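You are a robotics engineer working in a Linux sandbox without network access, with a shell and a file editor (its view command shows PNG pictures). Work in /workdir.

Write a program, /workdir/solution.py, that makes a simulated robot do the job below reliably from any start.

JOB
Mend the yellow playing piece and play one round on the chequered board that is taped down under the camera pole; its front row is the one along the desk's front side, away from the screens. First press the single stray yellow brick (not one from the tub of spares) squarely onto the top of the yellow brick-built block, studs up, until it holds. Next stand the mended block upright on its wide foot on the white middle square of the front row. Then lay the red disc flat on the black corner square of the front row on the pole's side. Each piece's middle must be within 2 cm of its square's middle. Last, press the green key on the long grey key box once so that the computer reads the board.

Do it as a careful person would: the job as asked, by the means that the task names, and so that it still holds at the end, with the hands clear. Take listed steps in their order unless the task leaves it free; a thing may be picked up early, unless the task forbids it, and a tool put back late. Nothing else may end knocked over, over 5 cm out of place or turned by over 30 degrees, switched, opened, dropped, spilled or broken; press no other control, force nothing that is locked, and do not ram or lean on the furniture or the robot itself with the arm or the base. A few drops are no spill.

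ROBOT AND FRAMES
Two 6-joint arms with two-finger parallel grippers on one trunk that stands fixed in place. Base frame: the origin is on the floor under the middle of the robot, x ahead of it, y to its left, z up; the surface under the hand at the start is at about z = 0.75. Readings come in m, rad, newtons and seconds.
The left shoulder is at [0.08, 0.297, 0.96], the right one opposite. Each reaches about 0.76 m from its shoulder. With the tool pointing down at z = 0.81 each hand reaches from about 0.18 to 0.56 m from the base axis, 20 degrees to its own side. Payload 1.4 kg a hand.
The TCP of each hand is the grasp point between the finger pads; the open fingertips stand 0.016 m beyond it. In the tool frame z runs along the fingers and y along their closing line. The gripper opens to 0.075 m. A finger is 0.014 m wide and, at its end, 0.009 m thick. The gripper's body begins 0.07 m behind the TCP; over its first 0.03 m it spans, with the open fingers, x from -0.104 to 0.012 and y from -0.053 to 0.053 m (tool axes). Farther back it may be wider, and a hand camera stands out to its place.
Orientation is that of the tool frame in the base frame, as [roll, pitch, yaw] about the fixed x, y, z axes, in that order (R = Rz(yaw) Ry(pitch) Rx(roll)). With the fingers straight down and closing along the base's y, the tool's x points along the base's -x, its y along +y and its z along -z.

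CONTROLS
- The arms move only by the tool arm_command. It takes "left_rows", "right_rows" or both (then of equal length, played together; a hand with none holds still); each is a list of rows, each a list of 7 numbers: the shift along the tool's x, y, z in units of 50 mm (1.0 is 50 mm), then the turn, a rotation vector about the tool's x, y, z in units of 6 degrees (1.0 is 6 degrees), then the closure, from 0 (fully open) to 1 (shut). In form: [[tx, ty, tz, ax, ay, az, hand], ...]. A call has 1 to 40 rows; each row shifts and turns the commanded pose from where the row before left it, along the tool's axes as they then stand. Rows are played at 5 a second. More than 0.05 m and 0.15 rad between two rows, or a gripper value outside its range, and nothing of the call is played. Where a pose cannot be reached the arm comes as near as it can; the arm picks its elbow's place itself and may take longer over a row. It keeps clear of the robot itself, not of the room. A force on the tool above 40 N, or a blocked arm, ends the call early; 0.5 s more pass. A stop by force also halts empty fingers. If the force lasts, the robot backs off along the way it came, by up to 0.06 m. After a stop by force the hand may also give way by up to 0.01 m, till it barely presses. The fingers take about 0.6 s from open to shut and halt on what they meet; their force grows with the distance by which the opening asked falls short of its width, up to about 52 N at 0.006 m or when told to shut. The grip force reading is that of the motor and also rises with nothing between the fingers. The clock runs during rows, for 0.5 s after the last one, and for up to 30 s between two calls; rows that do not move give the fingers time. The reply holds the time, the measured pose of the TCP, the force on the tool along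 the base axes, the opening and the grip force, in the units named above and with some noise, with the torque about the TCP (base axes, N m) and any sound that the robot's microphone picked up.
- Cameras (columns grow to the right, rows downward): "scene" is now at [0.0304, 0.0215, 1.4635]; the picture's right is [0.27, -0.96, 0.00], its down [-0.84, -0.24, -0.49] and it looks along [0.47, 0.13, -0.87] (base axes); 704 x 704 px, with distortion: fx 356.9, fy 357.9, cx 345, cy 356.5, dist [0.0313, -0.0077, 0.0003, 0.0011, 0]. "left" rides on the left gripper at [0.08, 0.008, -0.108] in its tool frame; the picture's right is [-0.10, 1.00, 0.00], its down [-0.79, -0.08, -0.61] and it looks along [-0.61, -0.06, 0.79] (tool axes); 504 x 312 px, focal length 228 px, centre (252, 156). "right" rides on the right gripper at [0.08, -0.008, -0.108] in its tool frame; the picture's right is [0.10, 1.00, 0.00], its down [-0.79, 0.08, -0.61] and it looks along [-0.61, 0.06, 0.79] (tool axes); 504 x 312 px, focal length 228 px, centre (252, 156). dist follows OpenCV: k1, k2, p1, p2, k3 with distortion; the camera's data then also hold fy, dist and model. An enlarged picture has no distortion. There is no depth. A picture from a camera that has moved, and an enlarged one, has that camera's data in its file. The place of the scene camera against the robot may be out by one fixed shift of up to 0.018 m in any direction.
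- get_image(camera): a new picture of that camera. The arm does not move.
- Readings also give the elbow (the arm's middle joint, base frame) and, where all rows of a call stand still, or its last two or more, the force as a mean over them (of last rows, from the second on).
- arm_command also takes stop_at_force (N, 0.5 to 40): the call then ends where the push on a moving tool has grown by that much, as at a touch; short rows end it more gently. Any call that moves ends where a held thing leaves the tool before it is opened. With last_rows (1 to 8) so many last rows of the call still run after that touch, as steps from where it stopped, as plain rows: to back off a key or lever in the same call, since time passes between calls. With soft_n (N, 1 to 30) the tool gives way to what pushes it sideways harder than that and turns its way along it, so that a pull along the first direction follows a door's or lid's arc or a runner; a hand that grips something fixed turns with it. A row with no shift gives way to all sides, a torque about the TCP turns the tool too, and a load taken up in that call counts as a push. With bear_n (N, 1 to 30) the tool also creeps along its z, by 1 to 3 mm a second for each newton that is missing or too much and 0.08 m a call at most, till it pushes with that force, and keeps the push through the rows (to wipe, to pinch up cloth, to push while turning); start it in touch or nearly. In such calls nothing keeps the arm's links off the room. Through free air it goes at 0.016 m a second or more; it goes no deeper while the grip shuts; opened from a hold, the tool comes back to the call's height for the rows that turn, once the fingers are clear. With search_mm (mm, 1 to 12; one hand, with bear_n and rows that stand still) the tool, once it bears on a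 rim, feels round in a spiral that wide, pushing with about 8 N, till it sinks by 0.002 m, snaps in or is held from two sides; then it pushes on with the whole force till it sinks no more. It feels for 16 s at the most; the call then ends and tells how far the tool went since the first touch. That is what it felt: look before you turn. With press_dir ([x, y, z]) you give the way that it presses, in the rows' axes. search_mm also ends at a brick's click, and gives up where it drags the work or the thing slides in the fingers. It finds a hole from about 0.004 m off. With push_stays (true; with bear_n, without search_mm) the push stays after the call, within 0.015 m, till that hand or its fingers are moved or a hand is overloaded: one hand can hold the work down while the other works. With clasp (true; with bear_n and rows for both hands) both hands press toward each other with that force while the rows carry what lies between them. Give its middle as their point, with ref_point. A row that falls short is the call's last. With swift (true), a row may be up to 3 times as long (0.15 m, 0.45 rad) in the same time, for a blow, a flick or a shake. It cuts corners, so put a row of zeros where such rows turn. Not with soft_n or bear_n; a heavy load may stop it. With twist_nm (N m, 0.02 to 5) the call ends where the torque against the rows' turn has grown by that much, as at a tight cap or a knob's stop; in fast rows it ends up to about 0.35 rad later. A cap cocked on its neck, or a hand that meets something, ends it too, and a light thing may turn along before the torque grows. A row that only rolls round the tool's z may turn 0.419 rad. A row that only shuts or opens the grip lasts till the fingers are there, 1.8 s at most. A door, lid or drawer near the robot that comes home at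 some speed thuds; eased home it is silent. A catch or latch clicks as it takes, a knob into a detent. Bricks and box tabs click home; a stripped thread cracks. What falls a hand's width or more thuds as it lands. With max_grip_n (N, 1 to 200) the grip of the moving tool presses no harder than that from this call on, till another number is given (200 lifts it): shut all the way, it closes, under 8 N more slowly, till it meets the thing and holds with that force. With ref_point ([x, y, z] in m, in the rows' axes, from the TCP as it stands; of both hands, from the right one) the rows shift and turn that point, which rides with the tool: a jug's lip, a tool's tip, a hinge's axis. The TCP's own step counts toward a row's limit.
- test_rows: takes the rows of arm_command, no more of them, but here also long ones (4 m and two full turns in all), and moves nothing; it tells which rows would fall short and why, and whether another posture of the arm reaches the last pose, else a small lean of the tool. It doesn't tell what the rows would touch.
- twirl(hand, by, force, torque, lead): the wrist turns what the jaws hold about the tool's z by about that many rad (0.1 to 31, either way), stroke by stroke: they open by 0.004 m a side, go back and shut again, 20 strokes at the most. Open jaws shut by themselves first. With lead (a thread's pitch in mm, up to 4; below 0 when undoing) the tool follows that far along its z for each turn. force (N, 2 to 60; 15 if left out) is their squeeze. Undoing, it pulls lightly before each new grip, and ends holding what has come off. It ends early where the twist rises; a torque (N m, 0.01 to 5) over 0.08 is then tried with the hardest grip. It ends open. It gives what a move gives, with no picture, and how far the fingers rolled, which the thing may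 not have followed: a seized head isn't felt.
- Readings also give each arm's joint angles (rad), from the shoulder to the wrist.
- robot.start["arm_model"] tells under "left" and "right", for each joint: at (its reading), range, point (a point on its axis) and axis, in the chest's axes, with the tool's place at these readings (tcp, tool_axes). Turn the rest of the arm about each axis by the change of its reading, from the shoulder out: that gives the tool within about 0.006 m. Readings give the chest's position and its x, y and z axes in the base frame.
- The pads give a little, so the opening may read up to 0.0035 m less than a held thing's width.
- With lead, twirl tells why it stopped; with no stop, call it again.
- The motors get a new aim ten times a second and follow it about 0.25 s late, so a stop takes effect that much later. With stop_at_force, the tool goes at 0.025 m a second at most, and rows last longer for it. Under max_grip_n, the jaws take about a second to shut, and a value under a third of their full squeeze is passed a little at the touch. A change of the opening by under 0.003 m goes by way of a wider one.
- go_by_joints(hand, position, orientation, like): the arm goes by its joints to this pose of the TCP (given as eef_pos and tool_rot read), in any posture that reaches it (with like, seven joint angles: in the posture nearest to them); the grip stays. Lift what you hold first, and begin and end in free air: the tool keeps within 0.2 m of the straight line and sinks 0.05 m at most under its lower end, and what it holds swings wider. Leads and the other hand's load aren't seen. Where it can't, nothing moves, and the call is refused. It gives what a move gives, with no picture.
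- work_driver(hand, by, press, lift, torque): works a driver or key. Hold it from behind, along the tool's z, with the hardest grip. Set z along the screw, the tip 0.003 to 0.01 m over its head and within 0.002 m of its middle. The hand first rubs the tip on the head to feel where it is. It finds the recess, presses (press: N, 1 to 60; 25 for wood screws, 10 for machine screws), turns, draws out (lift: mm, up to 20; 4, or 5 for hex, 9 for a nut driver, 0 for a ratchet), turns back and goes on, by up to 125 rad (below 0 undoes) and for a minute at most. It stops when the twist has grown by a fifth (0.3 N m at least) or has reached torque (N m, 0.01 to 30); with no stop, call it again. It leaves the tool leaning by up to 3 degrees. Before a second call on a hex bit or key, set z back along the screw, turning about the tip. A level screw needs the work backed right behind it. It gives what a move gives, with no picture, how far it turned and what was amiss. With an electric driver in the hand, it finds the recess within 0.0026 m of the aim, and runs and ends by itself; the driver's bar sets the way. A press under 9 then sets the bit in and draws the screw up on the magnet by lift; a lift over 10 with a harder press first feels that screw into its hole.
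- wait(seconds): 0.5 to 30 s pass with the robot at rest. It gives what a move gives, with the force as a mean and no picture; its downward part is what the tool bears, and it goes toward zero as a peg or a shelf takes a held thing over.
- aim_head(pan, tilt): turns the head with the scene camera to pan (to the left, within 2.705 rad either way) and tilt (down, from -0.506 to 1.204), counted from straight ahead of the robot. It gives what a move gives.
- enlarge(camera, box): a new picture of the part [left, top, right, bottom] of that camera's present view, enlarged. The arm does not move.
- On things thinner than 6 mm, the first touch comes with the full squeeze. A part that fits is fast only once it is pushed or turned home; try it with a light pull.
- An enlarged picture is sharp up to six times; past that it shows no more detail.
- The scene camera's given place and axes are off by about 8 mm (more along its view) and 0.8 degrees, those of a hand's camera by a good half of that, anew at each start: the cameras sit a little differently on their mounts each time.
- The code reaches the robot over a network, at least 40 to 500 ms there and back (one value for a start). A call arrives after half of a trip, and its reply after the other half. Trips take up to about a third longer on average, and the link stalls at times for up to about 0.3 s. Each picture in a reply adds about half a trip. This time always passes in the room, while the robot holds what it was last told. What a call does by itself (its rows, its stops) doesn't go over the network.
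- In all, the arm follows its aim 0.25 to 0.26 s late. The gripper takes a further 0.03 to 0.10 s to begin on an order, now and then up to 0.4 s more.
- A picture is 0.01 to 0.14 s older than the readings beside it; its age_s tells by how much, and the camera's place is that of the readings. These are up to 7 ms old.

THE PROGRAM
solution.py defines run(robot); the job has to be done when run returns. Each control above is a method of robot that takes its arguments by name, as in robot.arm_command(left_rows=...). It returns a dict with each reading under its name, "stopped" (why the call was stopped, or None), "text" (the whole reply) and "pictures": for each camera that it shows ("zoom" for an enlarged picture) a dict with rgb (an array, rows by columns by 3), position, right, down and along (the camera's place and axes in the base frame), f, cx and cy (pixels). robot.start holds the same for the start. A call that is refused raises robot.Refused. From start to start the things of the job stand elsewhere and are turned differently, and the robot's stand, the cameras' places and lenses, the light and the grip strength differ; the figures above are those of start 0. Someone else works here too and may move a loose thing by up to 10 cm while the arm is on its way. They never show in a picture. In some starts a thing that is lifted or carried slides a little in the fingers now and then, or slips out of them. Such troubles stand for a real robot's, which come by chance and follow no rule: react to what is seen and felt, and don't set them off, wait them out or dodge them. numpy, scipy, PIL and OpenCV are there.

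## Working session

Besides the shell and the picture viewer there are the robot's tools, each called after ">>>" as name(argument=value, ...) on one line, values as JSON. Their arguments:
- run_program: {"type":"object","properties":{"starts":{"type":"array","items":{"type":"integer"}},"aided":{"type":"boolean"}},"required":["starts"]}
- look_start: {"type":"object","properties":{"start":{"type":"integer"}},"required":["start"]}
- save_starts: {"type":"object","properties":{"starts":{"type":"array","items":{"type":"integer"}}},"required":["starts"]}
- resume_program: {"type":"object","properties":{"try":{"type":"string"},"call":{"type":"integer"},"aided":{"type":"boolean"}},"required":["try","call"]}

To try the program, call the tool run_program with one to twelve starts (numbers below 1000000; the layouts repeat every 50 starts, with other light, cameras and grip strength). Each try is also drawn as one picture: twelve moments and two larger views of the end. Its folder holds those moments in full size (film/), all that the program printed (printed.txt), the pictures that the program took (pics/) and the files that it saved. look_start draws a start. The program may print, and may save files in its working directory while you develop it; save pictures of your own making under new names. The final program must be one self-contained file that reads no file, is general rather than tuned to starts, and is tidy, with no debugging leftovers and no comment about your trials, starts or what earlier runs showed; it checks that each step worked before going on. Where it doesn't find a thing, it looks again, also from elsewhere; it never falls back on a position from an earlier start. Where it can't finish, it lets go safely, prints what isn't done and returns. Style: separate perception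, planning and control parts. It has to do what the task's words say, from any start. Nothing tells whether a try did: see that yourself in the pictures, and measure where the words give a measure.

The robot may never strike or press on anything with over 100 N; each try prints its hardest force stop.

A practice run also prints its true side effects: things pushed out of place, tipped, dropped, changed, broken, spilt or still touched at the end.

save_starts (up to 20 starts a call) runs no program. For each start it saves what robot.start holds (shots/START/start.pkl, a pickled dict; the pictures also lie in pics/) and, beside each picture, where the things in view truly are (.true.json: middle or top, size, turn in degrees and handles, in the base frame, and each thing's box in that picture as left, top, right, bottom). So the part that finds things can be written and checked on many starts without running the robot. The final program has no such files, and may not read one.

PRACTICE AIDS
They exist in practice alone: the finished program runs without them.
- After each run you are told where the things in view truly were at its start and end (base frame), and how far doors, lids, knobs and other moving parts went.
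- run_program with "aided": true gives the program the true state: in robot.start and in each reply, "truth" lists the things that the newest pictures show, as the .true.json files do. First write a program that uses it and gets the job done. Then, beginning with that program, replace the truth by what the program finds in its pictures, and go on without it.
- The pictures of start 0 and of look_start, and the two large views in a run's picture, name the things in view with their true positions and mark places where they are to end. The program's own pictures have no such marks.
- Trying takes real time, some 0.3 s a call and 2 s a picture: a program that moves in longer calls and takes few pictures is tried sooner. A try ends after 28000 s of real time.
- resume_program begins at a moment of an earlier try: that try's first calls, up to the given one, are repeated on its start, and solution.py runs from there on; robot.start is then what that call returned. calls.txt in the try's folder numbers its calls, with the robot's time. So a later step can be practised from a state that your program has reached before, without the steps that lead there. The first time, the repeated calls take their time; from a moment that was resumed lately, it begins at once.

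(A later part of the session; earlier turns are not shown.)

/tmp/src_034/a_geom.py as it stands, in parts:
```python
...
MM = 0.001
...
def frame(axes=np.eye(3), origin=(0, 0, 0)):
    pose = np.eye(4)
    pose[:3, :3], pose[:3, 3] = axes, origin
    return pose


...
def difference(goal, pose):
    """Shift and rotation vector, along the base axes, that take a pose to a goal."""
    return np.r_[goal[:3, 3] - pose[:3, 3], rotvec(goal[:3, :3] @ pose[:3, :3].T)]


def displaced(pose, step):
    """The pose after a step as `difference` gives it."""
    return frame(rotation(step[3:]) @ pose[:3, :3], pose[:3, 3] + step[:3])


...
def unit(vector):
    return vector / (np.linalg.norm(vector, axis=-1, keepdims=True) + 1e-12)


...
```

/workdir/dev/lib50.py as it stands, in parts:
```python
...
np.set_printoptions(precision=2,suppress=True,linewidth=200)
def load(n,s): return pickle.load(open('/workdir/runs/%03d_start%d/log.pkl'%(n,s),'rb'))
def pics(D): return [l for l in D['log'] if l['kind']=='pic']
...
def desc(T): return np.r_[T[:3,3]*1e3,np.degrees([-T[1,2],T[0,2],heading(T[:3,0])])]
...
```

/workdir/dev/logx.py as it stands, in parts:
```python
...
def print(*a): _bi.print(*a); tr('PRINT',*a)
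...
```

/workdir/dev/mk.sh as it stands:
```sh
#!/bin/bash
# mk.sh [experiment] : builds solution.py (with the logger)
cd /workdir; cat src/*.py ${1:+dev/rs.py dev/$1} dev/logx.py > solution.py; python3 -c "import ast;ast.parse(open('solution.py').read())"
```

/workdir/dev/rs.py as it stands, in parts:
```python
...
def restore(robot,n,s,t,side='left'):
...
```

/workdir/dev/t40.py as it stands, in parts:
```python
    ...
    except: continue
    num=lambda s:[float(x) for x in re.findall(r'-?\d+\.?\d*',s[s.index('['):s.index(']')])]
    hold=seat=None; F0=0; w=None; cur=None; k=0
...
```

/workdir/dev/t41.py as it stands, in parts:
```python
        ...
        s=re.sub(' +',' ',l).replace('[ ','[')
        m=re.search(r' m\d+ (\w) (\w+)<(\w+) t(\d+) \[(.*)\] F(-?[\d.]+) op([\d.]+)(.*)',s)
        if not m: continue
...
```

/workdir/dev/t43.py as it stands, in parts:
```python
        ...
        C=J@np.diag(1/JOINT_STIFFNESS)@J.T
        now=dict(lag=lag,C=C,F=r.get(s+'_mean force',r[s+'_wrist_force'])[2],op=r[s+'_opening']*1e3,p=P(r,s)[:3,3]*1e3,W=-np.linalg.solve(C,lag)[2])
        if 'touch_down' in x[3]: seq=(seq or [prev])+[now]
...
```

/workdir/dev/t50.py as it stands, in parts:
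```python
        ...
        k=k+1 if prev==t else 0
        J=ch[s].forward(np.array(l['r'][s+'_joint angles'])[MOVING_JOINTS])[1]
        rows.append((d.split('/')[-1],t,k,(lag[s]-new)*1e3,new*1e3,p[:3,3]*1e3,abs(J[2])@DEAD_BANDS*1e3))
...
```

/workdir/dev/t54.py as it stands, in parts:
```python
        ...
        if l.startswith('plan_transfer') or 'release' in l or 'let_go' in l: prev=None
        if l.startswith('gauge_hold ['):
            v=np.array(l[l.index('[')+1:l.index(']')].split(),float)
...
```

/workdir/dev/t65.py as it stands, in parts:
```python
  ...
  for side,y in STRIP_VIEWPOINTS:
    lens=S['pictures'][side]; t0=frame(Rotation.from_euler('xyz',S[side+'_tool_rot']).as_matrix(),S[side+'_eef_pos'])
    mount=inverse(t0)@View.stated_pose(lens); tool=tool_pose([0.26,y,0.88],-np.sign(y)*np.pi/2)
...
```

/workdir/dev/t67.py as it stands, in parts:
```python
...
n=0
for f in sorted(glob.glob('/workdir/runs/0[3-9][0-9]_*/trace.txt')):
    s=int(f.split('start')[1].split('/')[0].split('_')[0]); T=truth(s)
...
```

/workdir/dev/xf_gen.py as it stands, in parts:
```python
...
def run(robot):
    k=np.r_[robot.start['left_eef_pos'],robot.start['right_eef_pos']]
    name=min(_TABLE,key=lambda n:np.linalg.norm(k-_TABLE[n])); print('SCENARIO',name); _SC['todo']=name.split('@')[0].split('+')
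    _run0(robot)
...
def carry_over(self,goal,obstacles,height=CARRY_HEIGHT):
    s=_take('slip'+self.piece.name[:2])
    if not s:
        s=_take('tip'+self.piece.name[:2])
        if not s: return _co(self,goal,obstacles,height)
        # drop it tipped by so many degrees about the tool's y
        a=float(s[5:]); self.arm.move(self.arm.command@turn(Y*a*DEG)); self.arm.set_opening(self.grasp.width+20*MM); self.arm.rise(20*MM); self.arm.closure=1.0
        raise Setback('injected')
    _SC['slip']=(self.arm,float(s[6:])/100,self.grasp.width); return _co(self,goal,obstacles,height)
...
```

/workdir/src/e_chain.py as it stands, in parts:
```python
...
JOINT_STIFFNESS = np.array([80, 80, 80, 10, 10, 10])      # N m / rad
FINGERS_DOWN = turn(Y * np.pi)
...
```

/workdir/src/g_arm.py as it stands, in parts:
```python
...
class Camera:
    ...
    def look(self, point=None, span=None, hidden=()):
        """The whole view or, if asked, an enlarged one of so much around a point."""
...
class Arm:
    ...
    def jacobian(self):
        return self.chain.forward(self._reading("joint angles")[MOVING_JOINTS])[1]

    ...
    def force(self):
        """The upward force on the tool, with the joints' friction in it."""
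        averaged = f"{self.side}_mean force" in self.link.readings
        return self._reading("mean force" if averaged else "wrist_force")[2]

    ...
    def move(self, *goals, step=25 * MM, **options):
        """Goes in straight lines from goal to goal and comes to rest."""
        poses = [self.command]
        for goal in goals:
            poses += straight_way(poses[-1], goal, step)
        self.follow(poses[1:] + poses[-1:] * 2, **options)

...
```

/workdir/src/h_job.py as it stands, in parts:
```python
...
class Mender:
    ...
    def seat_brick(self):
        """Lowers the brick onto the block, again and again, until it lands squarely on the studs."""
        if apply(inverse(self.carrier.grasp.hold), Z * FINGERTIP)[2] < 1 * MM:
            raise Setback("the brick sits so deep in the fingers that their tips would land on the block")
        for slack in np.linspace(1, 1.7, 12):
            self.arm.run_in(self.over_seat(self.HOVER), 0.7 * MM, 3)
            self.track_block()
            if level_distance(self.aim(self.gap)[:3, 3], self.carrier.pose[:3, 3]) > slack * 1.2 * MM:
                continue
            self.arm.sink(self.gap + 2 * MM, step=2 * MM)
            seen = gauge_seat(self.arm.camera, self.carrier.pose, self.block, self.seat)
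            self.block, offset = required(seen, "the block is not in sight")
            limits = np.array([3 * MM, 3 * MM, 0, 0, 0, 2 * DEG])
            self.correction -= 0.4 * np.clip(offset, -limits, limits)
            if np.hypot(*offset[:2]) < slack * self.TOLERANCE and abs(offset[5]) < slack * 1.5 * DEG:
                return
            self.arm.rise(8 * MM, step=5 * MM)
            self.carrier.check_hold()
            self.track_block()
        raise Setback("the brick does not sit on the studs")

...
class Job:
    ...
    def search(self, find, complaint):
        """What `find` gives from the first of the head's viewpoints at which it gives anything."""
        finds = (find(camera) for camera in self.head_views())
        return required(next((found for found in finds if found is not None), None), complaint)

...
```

View /workdir/dev/m1.png

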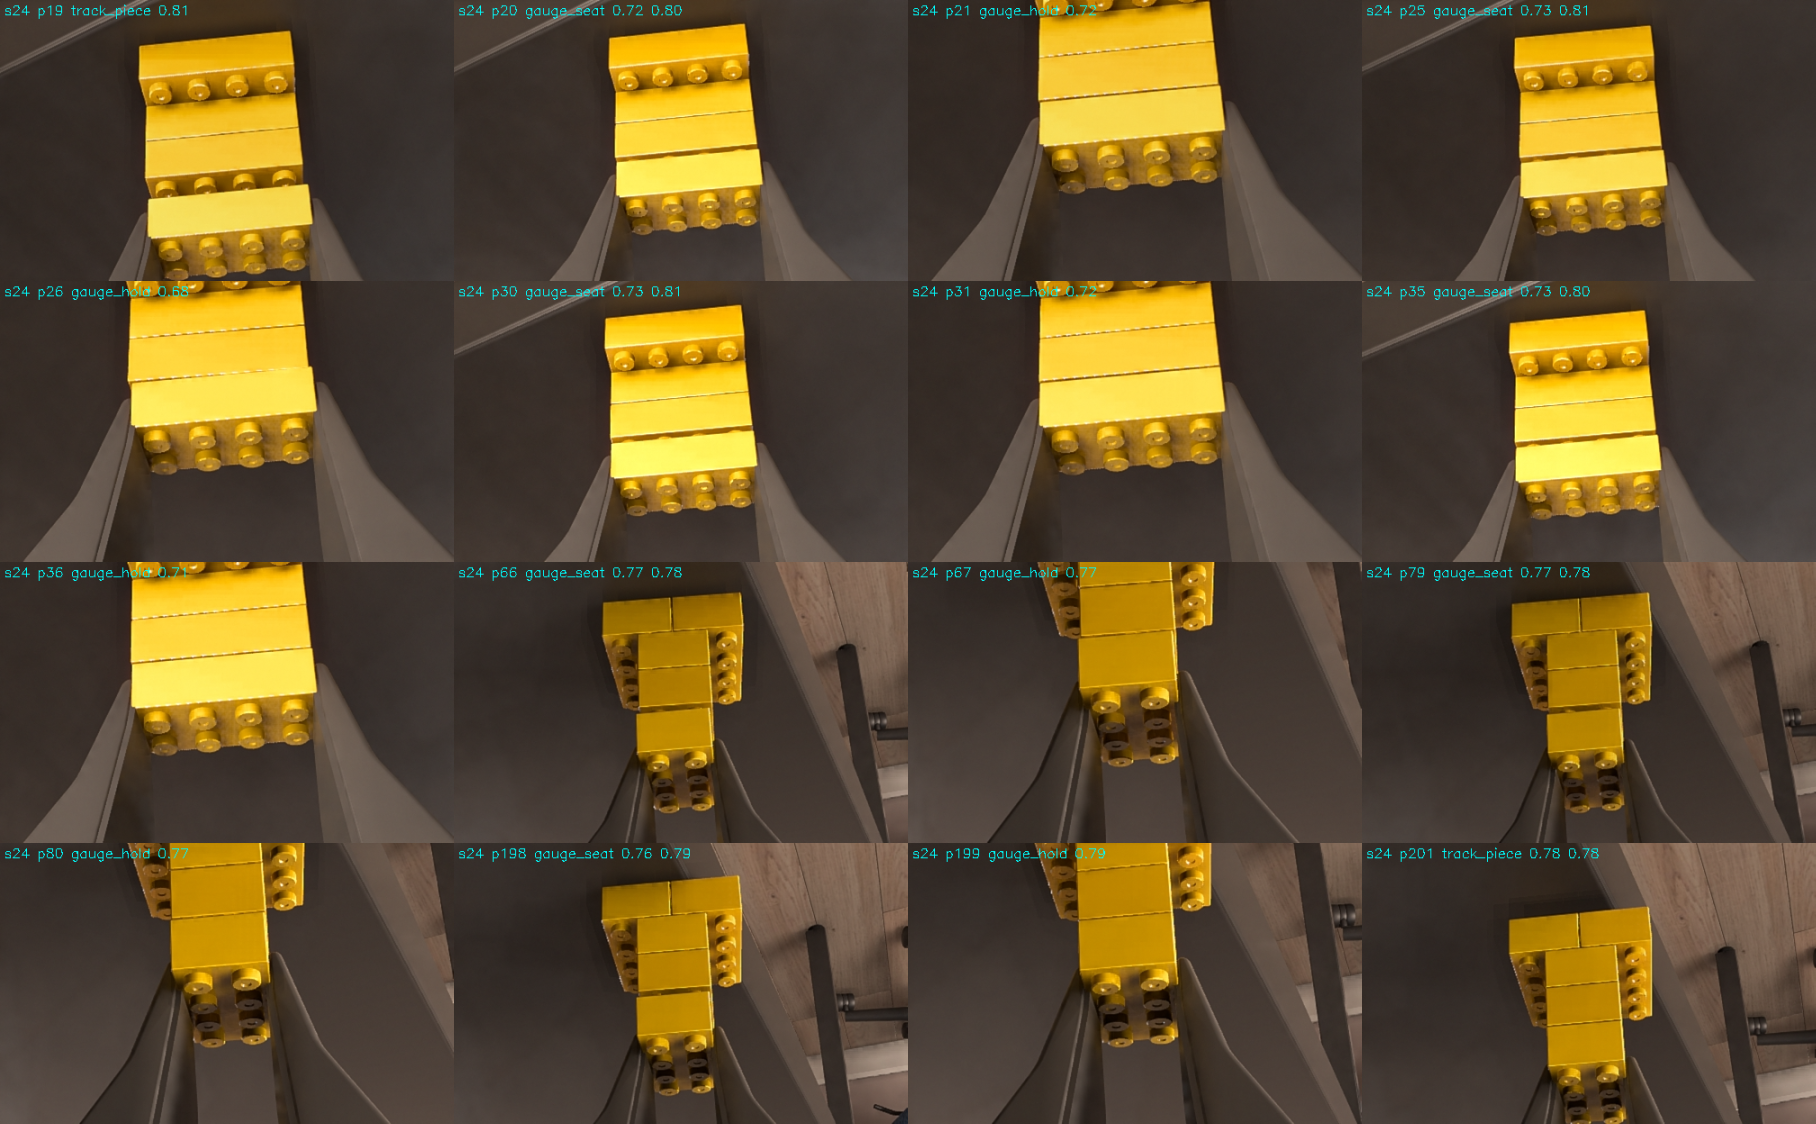

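```bash
cd /workdir; cat > dev/t70.py <<'EOF'
import sys; sys.path.insert(0,'/workdir/dev')
from lib50 import *
import os
rows=[]
for d in sorted(glob.glob('/workdir/runs/0[56]*_start*')):
    n=int(d.split('/')[-1][:3]); s=int(d.split('start')[1])
    if n<50 or not os.path.exists(d+'/log.pkl'): continue
    try: D=pickle.load(open(d+'/log.pkl','rb'))
    except Exception: continue
    M=[l for l in D['log'] if l['kind']=='move']
    T=open(d+'/trace.txt').read().split('\n')
    # press moves from trace
    idx=[i for i,t in enumerate(T) if 'press<press_home' in t]
    if not idx: continue
    groups=[]; 
    for i in idx:
        if groups and i==groups[-1][-1]+1: groups[-1].append(i)
        else: groups.append([i])
    out=[]
    for g in groups:
        side={'l':'left','r':'right'}[T[g[0]].split()[1]]
        def get(i):
            t=float(re.search(r' t(\d+) ',T[i]).group(1)); F=float(re.search(r'F(-?[\d.]+)',T[i]).group(1))
            c=[m for m in M if abs(m['r']['time']-t)<0.51 and side+'_eef_pos' in m['r']]
            return c[0]['r'],F
        j=max(i for i in range(g[0]) if 'sink<seat_brick' in T[i]); k=max(i for i in range(j) if 'descend<run_in' in T[i])
        r0,F0=get(j); rf,Ff=get(k); r1,F1=get(g[-2] if len(g)>1 else g[0])
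        P=lambda r: frame(Rotation.from_euler('xyz',r[side+'_tool_rot']).as_matrix(),r[side+'_eef_pos'])
        dd=difference(P(r1),P(r0)); R=P(r0)
        fwd=unit(-R[:3,0]*[1,1,0]); lat=np.cross(Z,fwd)
        seat=[t for t in T[j:g[0]] if t.startswith('gauge_seat')][-1]
        off=np.array(list(map(float,re.findall(r'-?\d+\.?\d*',seat))))
        blk=[t for t in T[j:g[0]] if 'BLOCK' in t][-1]; tilt=np.array(list(map(float,re.findall(r'-?\d+\.?\d*',blk[blk.index('['):]))))[3:5]
        snap=any('snap' in T[i] for i in g); pop=any('pop' in T[i] for i in g)
        f=np.array(r1.get(side+'_mean force',r1[side+'_wrist_force']))-np.array(rf.get(side+'_mean force',rf[side+'_wrist_force']))
        m=np.array(r1[side+'_moment'])-np.array(rf[side+'_moment'])
        rows.append(dict(n=n,s=s,snap=snap,pop=pop,push=F1-Ff,w=r0[side+'_opening']*1e3,lean=np.degrees(np.arccos(-R[2,2])),pos=R[:3,3],d=np.r_[dd[:3]@fwd,dd[:3]@lat,dd[2]]*1e3,rot=np.degrees([dd[3:]@fwd,dd[3:]@lat,dd[5]]),off=off,tilt=tilt,f=np.r_[f@fwd,f@lat],m=np.r_[m@fwd,m@lat],k=len(out),q=r0[side+'_joint angles'],side=side))
        out.append(1)
pickle.dump(rows,open('/workdir/dev/presses.pkl','wb'))
print(len(rows),'presses',len({(r['n'],r['s']) for r in rows}),'runs')
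first=[r for r in rows if r['k']==0]
print('first ok',sum(r['snap'] for r in first),len(first))
for r in rows:
    if not r['snap'] or r['k']>0:
        print(r['n'],r['s'],r['k'],'SNAP' if r['snap'] else '----','P%.1f w%.0f l%.0f'%(r['push'],r['w'],r['lean']),'d',r['d'].round(1),'rot',r['rot'].round(1),'f',r['f'].round(1),'m',r['m'].round(2),'off',r['off'][[0,1,3,4,5]])
ok=[r for r in first if r['snap']]
for key in ('push','d','rot','f','m'):
    a=np.array([r[key] for r in ok]); print(key,a.mean(0).round(2),a.std(0).round(2),a.min(0).round(2),a.max(0).round(2))
EOF
python3 dev/t70.py
```

```text
112 presses 81 runs
first ok 68 81
55 93 0 ---- P13.5 w30 l3 d [ 0.8 -0.6 -3.3] rot [-0.  -0.1 -0.1] f [ 0.3 -0.5] m [ 0.03 -0.08] off [ 0.6 -0.1  0.3 -0.8  1. ]
55 93 1 SNAP P15.4 w30 l2 d [ 0.5 -0.9 -2.3] rot [-0.2 -0.1 -0.1] f [ 0.2 -0.3] m [ 0.03 -0.07] off [ 0.6 -0.1  0.5 -0.6  0.8]
56 152 0 ---- P13.2 w30 l5 d [ 1.6 -0.3 -3.2] rot [ 0.1 -0.4  0.1] f [-0.3  0. ] m [ 0.07 -0.07] off [-0.7 -0.3  1.6  1.  -0.1]
56 152 1 SNAP P16.2 w30 l5 d [ 1.  -0.  -2.4] rot [ 0.4 -0.3  0. ] f [-0.3  1.2] m [-0.03 -0.07] off [-0.5 -0.2 -0.8  2.4 -1.1]
56 154 0 ---- P13.2 w14 l4 d [-0.6  0.3 -3. ] rot [-0.5  0.5 -0. ] f [-1.5 -2.7] m [ 0.08 -0.09] off [-0.1 -0.2 -0.1 -1.1  0.8]
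56 154 1 SNAP P14.8 w14 l4 d [ 0.4 -0.3 -2.8] rot [-0.4  0.3  0. ] f [-1.3 -3.4] m [ 0.06 -0.07] off [-0.3  0.  -1.1 -0.5 -0. ]
56 156 0 ---- P14.6 w14 l25 d [-0.6  0.6 -3.5] rot [-0.3  0.2  0.4] f [0.6 0.4] m [-0.01  0.09] off [ 0.6 -0.4  0.  -0.1 -0.7]
56 156 1 SNAP P15.8 w14 l25 d [-1.6 -0.4 -2.5] rot [-0.5  0.4  0.3] f [ 1.1 -3.3] m [-0.05 -0.01] off [ 0.4 -0.3 -0.4  0.1 -0.4]
56 157 0 ---- P12.9 w14 l18 d [-0.3 -1.4 -3.8] rot [-0.4  0.1  0.3] f [1.3 0. ] m [-0.17  0.06] off [ 0.3 -0.1 -3.9 -0.8  0. ]
58 181 0 ---- P13.4 w14 l6 d [ 0.8  0.1 -3.2] rot [ 0.3 -0.5  0.1] f [-0.4  0.2] m [-0.02 -0.13] off [-0.2  0.  -1.  -1.2  0.2]
58 181 1 SNAP P14.6 w14 l7 d [ 1.8  0.6 -2.4] rot [ 0.2 -0.3  0.2] f [-1.6 -0.4] m [ 0.06 -0.16] off [ 0.2 -0.2 -0.3 -0.8 -0.1]
58 186 0 ---- P13.2 w14 l3 d [ 0.4 -0.3 -3.1] rot [-0.3 -0.1 -0.1] f [ 0.4 -2.3] m [ 0.04 -0.09] off [-0.1 -0.2 -0.4  0.1 -0.1]
58 186 1 SNAP P14.9 w14 l3 d [ 0.8 -0.2 -2.4] rot [-0.4 -0.1  0. ] f [-0.1 -1.9] m [ 0.08 -0.1 ] off [-0.  -0.2 -1.  -0.1 -0.3]
59 192 0 ---- P13.9 w30 l19 d [-0.2 -0.3 -4.8] rot [-0.3  1.1  0.4] f [-3.  -2.5] m [-0.    0.08] off [ 0.  -0.3 -0.6  0.4 -0.7]
59 192 1 SNAP P15.7 w30 l17 d [ 0.1  0.1 -4.7] rot [-0.4  1.   0.1] f [3.4 2.1] m [-0.03  0.06] off [-0.1  0.2  1.1  0.7 -0.5]
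59 194 0 ---- P14.3 w14 l3 d [-0.   1.2 -2.9] rot [ 0.5 -0.1  0. ] f [-1.   1.5] m [ 0.12 -0.03] off [-0.2 -0.1  2.   2.2 -1.1]
59 194 1 ---- P15.7 w14 l2 d [-0.3  0.9 -3.2] rot [ 0.4 -0.1 -0. ] f [-0.6  1.4] m [ 0.09 -0.12] off [-0.6  0.   0.3  0.1  0.5]
59 194 2 ---- P16.5 w14 l1 d [ 0.2  0.3 -3.4] rot [0.9 0.  0.3] f [-1.1  1.3] m [ 0.05 -0.08] off [-0.8 -0.2 -2.   0.1  0.7]
59 194 3 ---- P16.3 w14 l2 d [ 0.1  0.6 -3. ] rot [0.8 0.  0.1] f [-1.1  1.4] m [ 0.06 -0.09] off [-0.3 -0.2 -3.5  0.8  1. ]
59 194 4 SNAP P13.7 w15 l4 d [ 1.6  0.9 -3.3] rot [ 0.7 -0.4  0.1] f [-0.9  3.1] m [ 0.06 -0.17] off [ 0.6 -0.  -0.7 -3.5 -0.5]
60 15 0 ---- P13.4 w14 l7 d [ 1.  -0.4 -2.8] rot [-0.1 -0.2  0. ] f [ 0.8 -0. ] m [ 0.04 -0.17] off [-0.  -0.5 -0.5 -0.5  0.6]
60 15 1 ---- P15.8 w14 l7 d [ 1.   0.2 -2.6] rot [-0.2 -0.1  0.1] f [-2.8 -1.6] m [ 0.07 -0.19] off [-0.1 -0.3 -0.6 -0.3  0.7]
60 15 2 SNAP P16.2 w14 l7 d [ 0.7 -0.6 -1.8] rot [-0.1 -0.1 -0.3] f [-2.1 -1.7] m [ 0.07 -0.3 ] off [-0.2 -0.  -0.5 -1.3  0.5]
61 17 0 ---- P13.6 w14 l9 d [ 0.6  0.5 -2.8] rot [ 0.5 -0.1  0.1] f [-1.5  0.2] m [ 0.04 -0.17] off [ 0.5  0.  -0.5 -2.9 -0.4]
61 17 1 ---- P15.1 w14 l8 d [ 0.4  1.1 -2. ] rot [0.4 0.1 0.1] f [-1.5  0.3] m [0.12 0.01] off [ 0.4 -0.2  0.9 -1.3 -0.2]
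61 17 2 SNAP P15.6 w14 l11 d [ 2.   0.2 -2.8] rot [ 0.5 -0.5  0. ] f [-0.  -0.2] m [ 0.04 -0.08] off [ 0.3  0.   0.7 -2.8  1.1]
61 24 0 ---- P14.0 w30 l26 d [-1.3 -0.3 -4.3] rot [-0.7  0.7  0.4] f [-0.4 -0.7] m [-0.12  0.04] off [ 0.4  0.5  0.4 -0.1 -0.2]
61 24 1 ---- P15.9 w30 l26 d [-0.8 -0.7 -5. ] rot [-0.6  0.6  0.5] f [ 0.1 -0.6] m [-0.16  0.17] off [0.4 0.4 0.9 0.1 0.5]
61 24 2 ---- P17.3 w30 l26 d [-1.7 -1.  -5.1] rot [-0.7  0.7  0.5] f [0.8 1. ] m [-0.17  0.13] off [ 0.3  0.2  1.1 -0.2  0.4]
61 24 3 ---- P17.3 w30 l26 d [-1.7 -0.4 -4.8] rot [-0.6  0.7  0.6] f [-0.7 -1.7] m [-0.07  0.19] off [ 0.4  0.4  0.8 -0.   0.4]
61 24 4 ---- P15.2 w14 l31 d [-1.   0.1 -4.7] rot [ 0.5  0.4 -0.1] f [-2.   0.9] m [0.1  0.15] off [ 0.2 -0.5 -0.4 -0.6  1.4]
61 24 5 ---- P18.0 w14 l32 d [-0.7  0.3 -5.3] rot [0.9 0.6 0. ] f [-3.5  1.4] m [0.08 0.07] off [-0.3 -0.1  0.4  0.2  0.3]
61 24 6 ---- P19.9 w14 l31 d [-0.2  0.  -5.8] rot [1.  0.7 0.1] f [-3.6  2.1] m [0.19 0.03] off [-0.3 -0.4 -0.3  0.3  0. ]
61 24 7 ---- P18.3 w14 l31 d [-0.8  0.4 -5.2] rot [ 0.8  0.5 -0.4] f [-1.8  1.1] m [0.08 0.08] off [-0.   0.1  0.3  0.2  1. ]
61 24 8 ---- P14.5 w30 l21 d [-0.8 -1.3 -3.7] rot [-0.3  0.4  0.3] f [0.6 1. ] m [-0.1   0.15] off [ 0.4  0.5 -0.7  0.2 -0.1]
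61 24 9 ---- P15.8 w30 l21 d [-0.8 -1.  -4.8] rot [-0.7  0.6  0.3] f [-1.2 -1.3] m [-0.17  0.09] off [ 0.4  0.5 -0.4 -0.   1.5]
61 24 10 ---- P17.9 w30 l21 d [-1.  -0.5 -5.1] rot [-0.8  0.6  0.5] f [-1.  -2.7] m [-0.09  0.12] off [ 0.3  0.5 -0.5  0.4 -0.6]
61 24 11 ---- P16.2 w30 l21 d [-1.1 -0.5 -4.6] rot [-0.8  0.8  0.2] f [-1.4 -2.4] m [-0.08  0.17] off [ 0.2  0.4 -0.6  0.2 -0.2]
61 24 12 ---- P15.4 w15 l32 d [ 0.2 -0.  -4.1] rot [ 0.5  0.6 -0.4] f [-3.3  2.2] m [0.03 0.07] off [-0.2 -0.2  0.6  0.7  0.3]
61 24 13 ---- P18.9 w15 l32 d [ 0.  -0.1 -4.8] rot [0.7 0.5 0.1] f [-3.1  1.4] m [0.08 0.08] off [0.2 0.2 0.6 0.  0.4]
61 24 14 ---- P20.4 w15 l32 d [ 0.2  0.2 -5.7] rot [ 1.4  0.4 -0.5] f [-3.   1.1] m [0.06 0.05] off [ 0.5  0.4 -0.2 -0.1  0.5]
61 24 15 SNAP P20.4 w15 l32 d [-0.2  0.  -5.3] rot [ 1.   0.7 -0.3] f [-3.2  1.2] m [0.06 0.08] off [ 0.3 -0.7 -0.4 -0.9  0.5]
61 29 0 ---- P12.9 w15 l2 d [ 0.5  0.4 -3.5] rot [-0.   0.1  0.1] f [ 0.1 -0.5] m [ 0.07 -0.1 ] off [ 0.5 -0.3  2.  -0.8  0.5]
61 29 1 SNAP P14.9 w15 l3 d [ 0.4 -0.1 -2.7] rot [ 0.  -0.1  0.2] f [-3.3 -1.5] m [ 0.06 -0.13] off [-0.1 -0.4  1.5 -0.2  0. ]
push 13.03 0.55 11.8 14.4
d [ 0.29  0.07 -2.95] [0.77 0.73 0.84] [-1.36 -1.36 -5.2 ] [ 2.14  2.49 -1.2 ]
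rot [0.1  0.07 0.04] [0.33 0.3  0.12] [-0.91 -0.63 -0.25] [0.7  1.2  0.35]
f [-1.08 -0.47] [1.76 1.67] [-7.93 -6.48] [3.79 2.97]
m [ 0.03 -0.06] [0.06 0.09] [-0.15 -0.24] [0.21 0.22]
```

```bash
cd /workdir; cat dev/rs.py; ls dev/x*.py; ls runs/061_start24; sed -n 40,50p runs/061_start24/calls.txt | cut -c1-200; tail -30 dev/x$(ls dev/x[0-9]*.py | sed 's/[^0-9]//g' | sort -n | tail -1).py
```

```text
# resume helper: restore(robot, run, start, time) -> link, arm, log pics
def restore(robot,n,s,t,side='left'):
    import pickle,glob,types
    D=pickle.load(open(glob.glob('/workdir/runs/%03d_start%s'%(n,s))[0]+'/log.pkl','rb'))
    class R:
        start=D['start']
        def __getattr__(self,k): return getattr(robot,k)
    link=Link(R()); arm=Arm(link,side)
    for l in D['log']:
        if l['kind']=='move' and l['r']['time']<=t+0.01 and side+'_rows' in l['args']:
            for row in l['args'][side+'_rows']:
                arm.command=arm.command@frame(rotation(np.array(row[3:6])*ROW_TURN),np.array(row[:3])*ROW_SHIFT); arm.closure=row[6]
    link.act('wait',seconds=0.5)
    return link,arm,[l for l in D['log'] if l['kind']=='pic']
dev/x0.py
dev/x1.py
dev/x2.py
dev/x20.py
dev/x21.py
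dev/x22.py
dev/x3.py
dev/x30.py
dev/x31.py
dev/x32.py
dev/x4.py
dev/x5.py
dev/x50.py
dev/x51.py
dev/x52.py
dev/x53.py
dev/x6.py
dev/xf.py
dev/xf_gen.py
calls.txt
film
film.png
log.pkl
pics
printed.txt
solution.py
trace.txt
40 56.9 s enlarge
41 59.6 s arm_command
42 59.8 s enlarge
43 62.1 s arm_command
44 62.3 s enlarge
45 64.8 s arm_command
46 66.9 s arm_command
47 67.1 s enlarge
48 69.7 s arm_command
49 69.9 s enlarge
50 70.4 s enlarge

def run(robot):
    link=Link(robot); side='left'
    class A(Arm):
        def __init__(s):
            s.link,s.side=link,side
            import pickle,glob
            S=pickle.load(open('/workdir/runs/047_start49/log.pkl','rb'))['start']
            s.chain=Chain(S,side); s.command=s.pose; s.closure=1.0; s.run_lag=None; s.free_force=s.force
    arm=A()
    def truth():
        T=robot.enlarge(camera='left',box=[190,50,330,180])['truth']
        return {k[:3]:(v['tilt'],v['foot_top_z'][0]) for k,v in [(t['name'],t) for t in T] if k in('middle brick','block')}
    p0=arm.pose.copy(); p0[2,3]=0.790
    for k,tilt in enumerate((3,-3,4,-4,5,-5,6,-6,7,-7)):
        arm.rise(20*MM)
        goal=p0@turn(-Y*tilt*DEG)
        arm.run_in(shift(Z*20*MM)@goal,tries=1); arm.run_in(goal,tries=3)
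        a=truth()
        out=[]; link.readings['heard']=''
        heard=[]; act=link.act
        def spy(c,**k):
            r=act(c,**k); heard.append(r.get('heard') or ''); out.append(round(arm.push,1)); return r
        link.act=spy
        arm.touch_down(26*MM); link.act=act
        print('tilt',tilt,a,'maxpush',max(out),len(out),''.join(heard),truth())
        if 'pop' in ''.join(heard): break
```

```bash
cd /workdir; cat > dev/x60.py <<'EOF'
def run(robot):
    link,arm,P=restore(robot,61,24,62.3)
    arm.free_force=1.5
    def truth(tag):
        v=arm.camera.look(np.array([0.457,0.235,0.772]),0.06)
        T=robot.enlarge(camera='left',box=[150,30,350,200])['truth']
        print(tag,'push %.1f'%arm.push,desc(arm.pose),link.readings.get('heard'))
        for t in T:
            if t['name'] in('middle brick','top brick','block','foot brick','lower brick'): print('    ',{k:v for k,v in t.items() if k not in('box','size')})
    truth('start')
    for force in (6,10,13,15):
        torques = arm.jacobian.T @ np.r_[-Z * (force - arm.push), 0, 0, 0]
        arm.move(displaced(arm.command, arm.jacobian @ (torques / JOINT_STIFFNESS)), step=10 * MM)
        truth(force)
EOF
dev/mk.sh x60.py
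```

```text
(no output)
```

>>> resume_program(try="061_start24", call=44, aided=true)

```text
start 24: the program ran to its end; ended at 74 s after 15 calls; force stops 0; side effects: block/middle is still touched; block/cap is still touched; picture: runs/062_start24/film.png
truly, at the start (base frame, m): middle brick middle [0.451, 0.239, 0.774], turned -158.0 degrees; block middle [0.448, 0.247, 0.755], turned -158.0 degrees; front centre square top [0.666, -0.012, 0.753], turned -135.0 degrees; disc middle [0.267, -0.077, 0.753], turned -61.0 degrees; front right square top [0.625, -0.053, 0.753], turned -135.0 degrees; read key middle [0.463, -0.242, 0.782], slid to -0.0 (shut 0.0, open 0.002); hint key middle [0.439, -0.266, 0.781], slid to -0.0 (shut 0.0, open 0.002); new key middle [0.415, -0.291, 0.781], slid to -0.0 (shut 0.0, open 0.002); save key middle [0.391, -0.315, 0.781], slid to -0.0 (shut 0.0, open 0.002); key box middle [0.407, -0.293, 0.765], turned -135.0 degrees; level dial middle [0.359, -0.344, 0.788], turned to 0.0 degrees (shut 0.0, open 70.0); lower brick middle [0.451, 0.239, 0.764], turned -158.0 degrees; camera lead middle [0.589, -0.343, 1.079]; foot brick middle [0.454, 0.232, 0.755], turned -158.0 degrees; piece tray middle [0.276, -0.467, 0.761], turned -135.0 degrees; top brick middle [0.566, 0.184, 0.755], turned -135.0 degrees
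truly, at the end (base frame, m): middle brick middle [0.453, 0.238, 0.773], turned -158.0 degrees; block middle [0.45, 0.246, 0.754], turned -158.0 degrees; front centre square top [0.666, -0.012, 0.753], turned -135.0 degrees; disc middle [0.267, -0.077, 0.753], turned -61.0 degrees; front right square top [0.625, -0.053, 0.753], turned -135.0 degrees; read key middle [0.463, -0.242, 0.782], slid to -0.0 (shut 0.0, open 0.002); top brick middle [0.454, 0.239, 0.782], turned -158.0 degrees; lower brick middle [0.453, 0.238, 0.764], turned -158.0 degrees; foot brick middle [0.456, 0.231, 0.754], turned -158.0 degrees; level dial middle [0.359, -0.344, 0.788], turned to 0.0 degrees (shut 0.0, open 70.0); piece tray middle [0.276, -0.467, 0.761], turned -135.0 degrees; save key middle [0.391, -0.315, 0.781], slid to -0.0 (shut 0.0, open 0.002); new key middle [0.415, -0.291, 0.781], slid to -0.0 (shut 0.0, open 0.002); key box middle [0.407, -0.293, 0.765], turned -135.0 degrees; hint key middle [0.439, -0.266, 0.781], slid to -0.0 (shut 0.0, open 0.002); spare brick middle [0.439, -0.526, 0.759], turned -45.0 degrees
truly, parts that move: read key slides from 0 (shut) to 2 (open) mm: -0 at the start, -0 to -0 on the way, -0 at the end; hint key slides from 0 (shut) to 2 (open) mm: -0 at the start, -0 to -0 on the way, -0 at the end; new key slides from 0 (shut) to 2 (open) mm: -0 at the start, -0 to -0 on the way, -0 at the end; save key slides from 0 (shut) to 2 (open) mm: -0 at the start, -0 to -0 on the way, -0 at the end; level dial turns from 0 (shut) to 70 (open) degrees: 0 at the start, 0 to 0 on the way, 0 at the end
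9.2] None
     {'name': 'middle brick', 'centre': [0.453, 0.239, 0.774], 'yaw': -158.0, 'tilt': 1, 'foot_top_z': [0.769, 0.779]}
     {'name': 'block', 'centre': [0.45, 0.246, 0.754], 'yaw': -158.0, 'tilt': 0, 'foot_top_z': [0.75, 0.759]}
     {'name': 'top brick', 'centre': [0.453, 0.239, 0.783], 'yaw': -158.0, 'tilt': 1, 'foot_top_z': [0.778, 0.788]}
     {'name': 'lower brick', 'centre': [0.453, 0.239, 0.764], 'yaw': -158.0, 'tilt': 1, 'foot_top_z': [0.759, 0.769]}
     {'name': 'foot brick', 'centre': [0.456, 0.231, 0.755], 'yaw': -158.0, 'tilt': 0, 'foot_top_z': [0.75, 0.759]}
10 push 10.5 [452.2 241.1 796.7  22.2  10.7 109.5] None
     {'name': 'middle brick', 'centre': [0.453, 0.239, 0.773], 'yaw': -158.0, 'tilt': 1, 'foot_top_z': [0.768, 0.778]}
     {'name': 'block', 'centre': [0.45, 0.246, 0.754], 'yaw': -158.0, 'tilt': 0, 'foot_top_z': [0.749, 0.759]}
     {'name': 'top brick', 'centre': [0.453, 0.239, 0.783], 'yaw': -158.0, 'tilt': 1, 'foot_top_z': [0.778, 0.788]}
     {'name': 'lower brick', 'centre': [0.453, 0.239, 0.764], 'yaw': -158.0, 'tilt': 1, 'foot_top_z': [0.759, 0.769]}
     {'name': 'foot brick', 'centre': [0.456, 0.231, 0.754], 'yaw': -158.0, 'tilt': 1, 'foot_top_z': [0.749, 0.759]}
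13 push 13.9 [452.2 241.4 795.6  22.1  10.5 109.6] None
     {'name': 'middle brick', 'centre': [0.453, 0.239, 0.773], 'yaw': -158.0, 'tilt': 1, 'foot_top_z': [0.768, 0.778]}
     {'name': 'block', 'centre': [0.45, 0.246, 0.754], 'yaw': -158.0, 'tilt': 0, 'foot_top_z': [0.749, 0.759]}
     {'name': 'top brick', 'centre': [0.453, 0.239, 0.783], 'yaw': -158.0, 'tilt': 1, 'foot_top_z': [0.778, 0.787]}
     {'name': 'lower brick', 'centre': [0.453, 0.238, 0.764], 'yaw': -158.0, 'tilt': 1, 'foot_top_z': [0.759, 0.769]}
     {'name': 'foot brick', 'centre': [0.456, 0.231, 0.754], 'yaw': -158.0, 'tilt': 1, 'foot_top_z': [0.749, 0.759]}
15 push 15.3 [452.4 241.2 795.3  22.1  10.4 109.6] None
     {'name': 'middle brick', 'centre': [0.453, 0.238, 0.773], 'yaw': -158.0, 'tilt': 1, 'foot_top_z': [0.768, 0.778]}
     {'name': 'block', 'centre': [0.45, 0.246, 0.754], 'yaw': -158.0, 'tilt': 0, 'foot_top_z': [0.749, 0.759]}
     {'name': 'top brick', 'centre': [0.454, 0.239, 0.782], 'yaw': -158.0, 'tilt': 1, 'foot_top_z': [0.777, 0.787]}
     {'name': 'lower brick', 'centre': [0.453, 0.238, 0.764], 'yaw': -158.0, 'tilt': 1, 'foot_top_z': [0.759, 0.769]}
     {'name': 'foot brick', 'centre': [0.456, 0.231, 0.754], 'yaw': -158.0, 'tilt': 1, 'foot_top_z': [0.749, 0.759]}
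```

```bash
cd /workdir; cat > dev/t71.py <<'EOF'
import sys; sys.path.insert(0,'/workdir/dev')
from lib50 import *
import os
R=[]
for d in sorted(glob.glob('/workdir/runs/0[3456]*_start*')):
    n=int(d.split('/')[-1][:3]); s=int(d.split('start')[1])
    if n<48 or n==62 or not os.path.exists(d+'/trace.txt'): continue
    T=open(d+'/trace.txt').read().split('\n')
    idx=[i for i,t in enumerate(T) if 'press<press_home' in t]
    groups=[]
    for i in idx:
        if groups and i==groups[-1][-1]+1: groups[-1].append(i)
        else: groups.append([i])
    for k,g in enumerate(groups):
        num=lambda t: np.array(list(map(float,re.findall(r'-?\d+\.?\d*',t[t.index('['):]))))
        hs=[t for t in T[:g[0]] if t.startswith('gauge_hold [')]
        h=num(hs[-1]); op=float(re.search(r'op([\d.]+)',T[g[0]]).group(1))
        a=np.radians(h[4]); 
        # FINGERS_DOWN@H: piece z axis = (sin a,0,cos a); tip points (x,0,-16)
        up=np.array([np.sin(a),0,np.cos(a)])
        mid=(np.array([0,0,-16.])-h[:3])@up; low=mid-7*abs(np.sin(a))
        F=max(float(re.search(r'F(-?[\d.]+)',T[i]).group(1)) for i in g)
        R.append((low,mid,h[4],op,n,s,k,F,any('snap' in T[i] for i in g)))
R.sort()
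for r in R:
    if r[6]==0 or r[0]<2: print('low %.1f mid %.1f lean %.0f op %.0f run %d:%d k%d F%.1f %s'%r[:8]+'' if False else 'low %.1f mid %.1f lean %.0f op %.0f %d:%d k%d F%.1f %s'%(*r[:8],'SNAP' if r[8] else '--------'))
EOF
python3 dev/t71.py | head -130
```

```text
low -1.2 mid -1.1 lean 1 op 14 59:194 k0 F15.1 --------
low -1.1 mid -1.1 lean -0 op 14 59:194 k1 F17.6 --------
low -1.0 mid -0.9 lean -0 op 14 59:194 k2 F18.3 --------
low -0.6 mid -0.6 lean -0 op 14 59:194 k3 F18.4 --------
low 1.1 mid 3.2 lean 18 op 30 61:24 k10 F19.6 --------
low 1.1 mid 3.2 lean 18 op 30 61:24 k8 F15.8 --------
low 1.1 mid 3.2 lean 18 op 30 61:24 k9 F17.2 --------
low 1.1 mid 3.2 lean 18 op 30 61:24 k11 F18.1 --------
low 1.4 mid 3.0 lean 13 op 15 61:5 k0 F14.7 SNAP
low 1.4 mid 4.8 lean 28 op 14 61:24 k5 F20.4 --------
low 1.5 mid 4.8 lean 28 op 14 61:24 k7 F19.5 --------
low 1.6 mid 4.2 lean 22 op 30 61:24 k3 F18.9 --------
low 1.7 mid 5.0 lean 28 op 14 61:24 k4 F17.5 --------
low 1.7 mid 4.4 lean 22 op 30 61:24 k0 F15.5 --------
low 1.7 mid 4.4 lean 22 op 30 61:24 k1 F17.7 --------
low 1.7 mid 4.4 lean 22 op 30 61:24 k2 F18.4 --------
low 2.0 mid 4.7 lean 22 op 30 55:124 k0 F14.7 SNAP
low 2.1 mid 3.5 lean -12 op 14 55:117 k0 F14.3 SNAP
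low 2.3 mid 4.7 lean 20 op 30 55:132 k0 F15.6 SNAP
low 2.7 mid 5.0 lean 20 op 14 60:41 k0 F16.2 SNAP
low 2.7 mid 4.1 lean -12 op 14 55:113 k0 F14.3 SNAP
low 2.9 mid 5.2 lean 20 op 14 58:191 k0 F16.4 SNAP
low 3.0 mid 5.3 lean 19 op 30 55:111 k0 F15.6 SNAP
low 3.0 mid 4.9 lean 16 op 30 56:155 k0 F16.1 SNAP
low 3.1 mid 4.3 lean -10 op 14 61:13 k0 F14.9 SNAP
low 3.1 mid 3.2 lean -1 op 14 55:123 k0 F13.3 SNAP
low 3.2 mid 4.3 lean -9 op 14 61:17 k0 F14.9 --------
low 3.2 mid 6.0 lean 24 op 14 56:156 k0 F16.2 --------
low 3.3 mid 3.3 lean -0 op 14 56:154 k0 F14.7 --------
low 3.4 mid 4.4 lean -8 op 31 60:38 k0 F13.6 SNAP
low 3.4 mid 4.6 lean -10 op 31 56:160 k0 F15.1 SNAP
low 3.4 mid 5.5 lean 17 op 30 59:192 k0 F15.5 --------
low 3.5 mid 4.2 lean -5 op 30 58:183 k0 F15.6 SNAP
low 3.6 mid 3.6 lean 0 op 30 60:22 k0 F14.7 SNAP
low 3.6 mid 3.8 lean 1 op 31 56:159 k0 F14.2 SNAP
low 3.7 mid 3.7 lean -0 op 15 58:184 k0 F13.5 SNAP
low 3.7 mid 3.8 lean 1 op 30 57:168 k0 F13.9 SNAP
low 3.7 mid 3.7 lean -0 op 14 60:44 k0 F14.1 SNAP
low 3.7 mid 3.9 lean 2 op 30 58:179 k0 F14.8 SNAP
low 3.8 mid 3.9 lean 1 op 14 60:12 k0 F14.2 SNAP
low 3.8 mid 3.8 lean -0 op 15 57:178 k0 F13.5 SNAP
low 3.8 mid 5.1 lean -10 op 30 57:166 k0 F14.2 SNAP
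low 3.9 mid 4.0 lean -1 op 14 59:196 k0 F14.3 SNAP
low 4.0 mid 4.0 lean 0 op 14 55:99 k0 F14.5 SNAP
low 4.0 mid 4.0 lean -0 op 14 58:181 k0 F14.6 --------
low 4.0 mid 4.0 lean -0 op 14 56:151 k0 F15.0 SNAP
low 4.0 mid 4.6 lean 5 op 14 58:187 k0 F15.1 SNAP
low 4.0 mid 4.1 lean -1 op 14 55:49 k0 F14.5 SNAP
low 4.0 mid 5.4 lean -11 op 14 59:195 k0 F15.6 SNAP
low 4.1 mid 4.6 lean -4 op 30 57:177 k0 F15.5 SNAP
low 4.1 mid 4.1 lean -0 op 14 59:184 k0 F15.6 SNAP
low 4.1 mid 5.0 lean -7 op 30 57:169 k0 F14.9 SNAP
low 4.2 mid 5.0 lean 6 op 30 61:42 k0 F13.8 SNAP
low 4.2 mid 4.5 lean 2 op 30 56:152 k0 F14.2 --------
low 4.3 mid 5.0 lean -6 op 14 60:3 k0 F14.9 SNAP
low 4.3 mid 4.3 lean -0 op 15 61:29 k0 F14.8 --------
low 4.3 mid 4.6 lean 2 op 30 58:190 k0 F14.1 SNAP
low 4.3 mid 4.4 lean -0 op 14 56:158 k0 F13.8 SNAP
low 4.4 mid 5.1 lean -6 op 30 61:33 k0 F14.9 SNAP
low 4.4 mid 6.2 lean 15 op 14 56:157 k0 F15.0 --------
low 4.4 mid 4.5 lean -1 op 14 61:9 k0 F14.8 SNAP
low 4.5 mid 4.7 lean 1 op 30 59:198 k0 F14.6 SNAP
low 4.5 mid 4.6 lean -1 op 14 55:147 k0 F14.9 SNAP
low 4.6 mid 4.6 lean -0 op 30 57:172 k0 F14.8 SNAP
low 4.6 mid 4.6 lean -0 op 14 59:134 k0 F14.3 SNAP
low 4.7 mid 4.7 lean 0 op 31 60:7 k0 F13.4 SNAP
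low 4.7 mid 4.8 lean -1 op 14 58:189 k0 F13.9 SNAP
low 4.8 mid 4.8 lean -0 op 30 58:180 k0 F14.4 SNAP
low 4.8 mid 4.8 lean 0 op 14 60:31 k0 F14.9 SNAP
low 4.8 mid 5.1 lean 3 op 30 57:171 k0 F15.5 SNAP
low 4.8 mid 5.2 lean 3 op 14 57:164 k0 F15.3 SNAP
low 4.8 mid 6.0 lean 10 op 14 57:165 k0 F14.7 SNAP
low 4.9 mid 4.9 lean 0 op 14 59:101 k0 F15.7 SNAP
low 4.9 mid 5.5 lean 5 op 14 57:170 k0 F14.8 SNAP
low 4.9 mid 5.0 lean -1 op 14 60:15 k0 F14.9 --------
low 5.0 mid 5.2 lean 2 op 14 61:1 k0 F14.8 SNAP
low 5.0 mid 5.1 lean 0 op 14 56:162 k0 F13.8 SNAP
low 5.1 mid 5.2 lean -1 op 14 59:119 k0 F14.8 SNAP
low 5.2 mid 5.9 lean -6 op 30 58:188 k0 F14.2 SNAP
low 5.2 mid 5.2 lean 0 op 14 56:150 k0 F13.7 SNAP
low 5.2 mid 5.2 lean -0 op 14 58:186 k0 F15.0 --------
low 5.2 mid 5.3 lean -0 op 14 60:35 k0 F14.2 SNAP
low 5.4 mid 6.0 lean 4 op 14 60:20 k0 F14.5 SNAP
low 5.4 mid 5.6 lean -2 op 14 55:47 k0 F14.0 SNAP
low 5.4 mid 5.6 lean 1 op 30 55:93 k0 F14.9 --------
low 5.5 mid 5.7 lean -2 op 30 61:21 k0 F15.2 SNAP
low 5.5 mid 5.6 lean -1 op 15 57:175 k0 F14.6 SNAP
low 5.6 mid 5.7 lean -1 op 15 55:97 k0 F14.5 SNAP
low 5.6 mid 6.1 lean 4 op 14 58:185 k0 F12.7 SNAP
low 5.6 mid 5.7 lean -1 op 14 59:102 k0 F14.9 SNAP
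low 5.8 mid 5.9 lean -0 op 14 61:46 k0 F14.3 SNAP
low 6.7 mid 7.2 lean 4 op 14 57:176 k0 F14.7 SNAP
low 6.8 mid 7.0 lean -1 op 14 56:153 k0 F14.4 SNAP
low 7.0 mid 7.3 lean 2 op 14 60:26 k0 F13.2 SNAP
```

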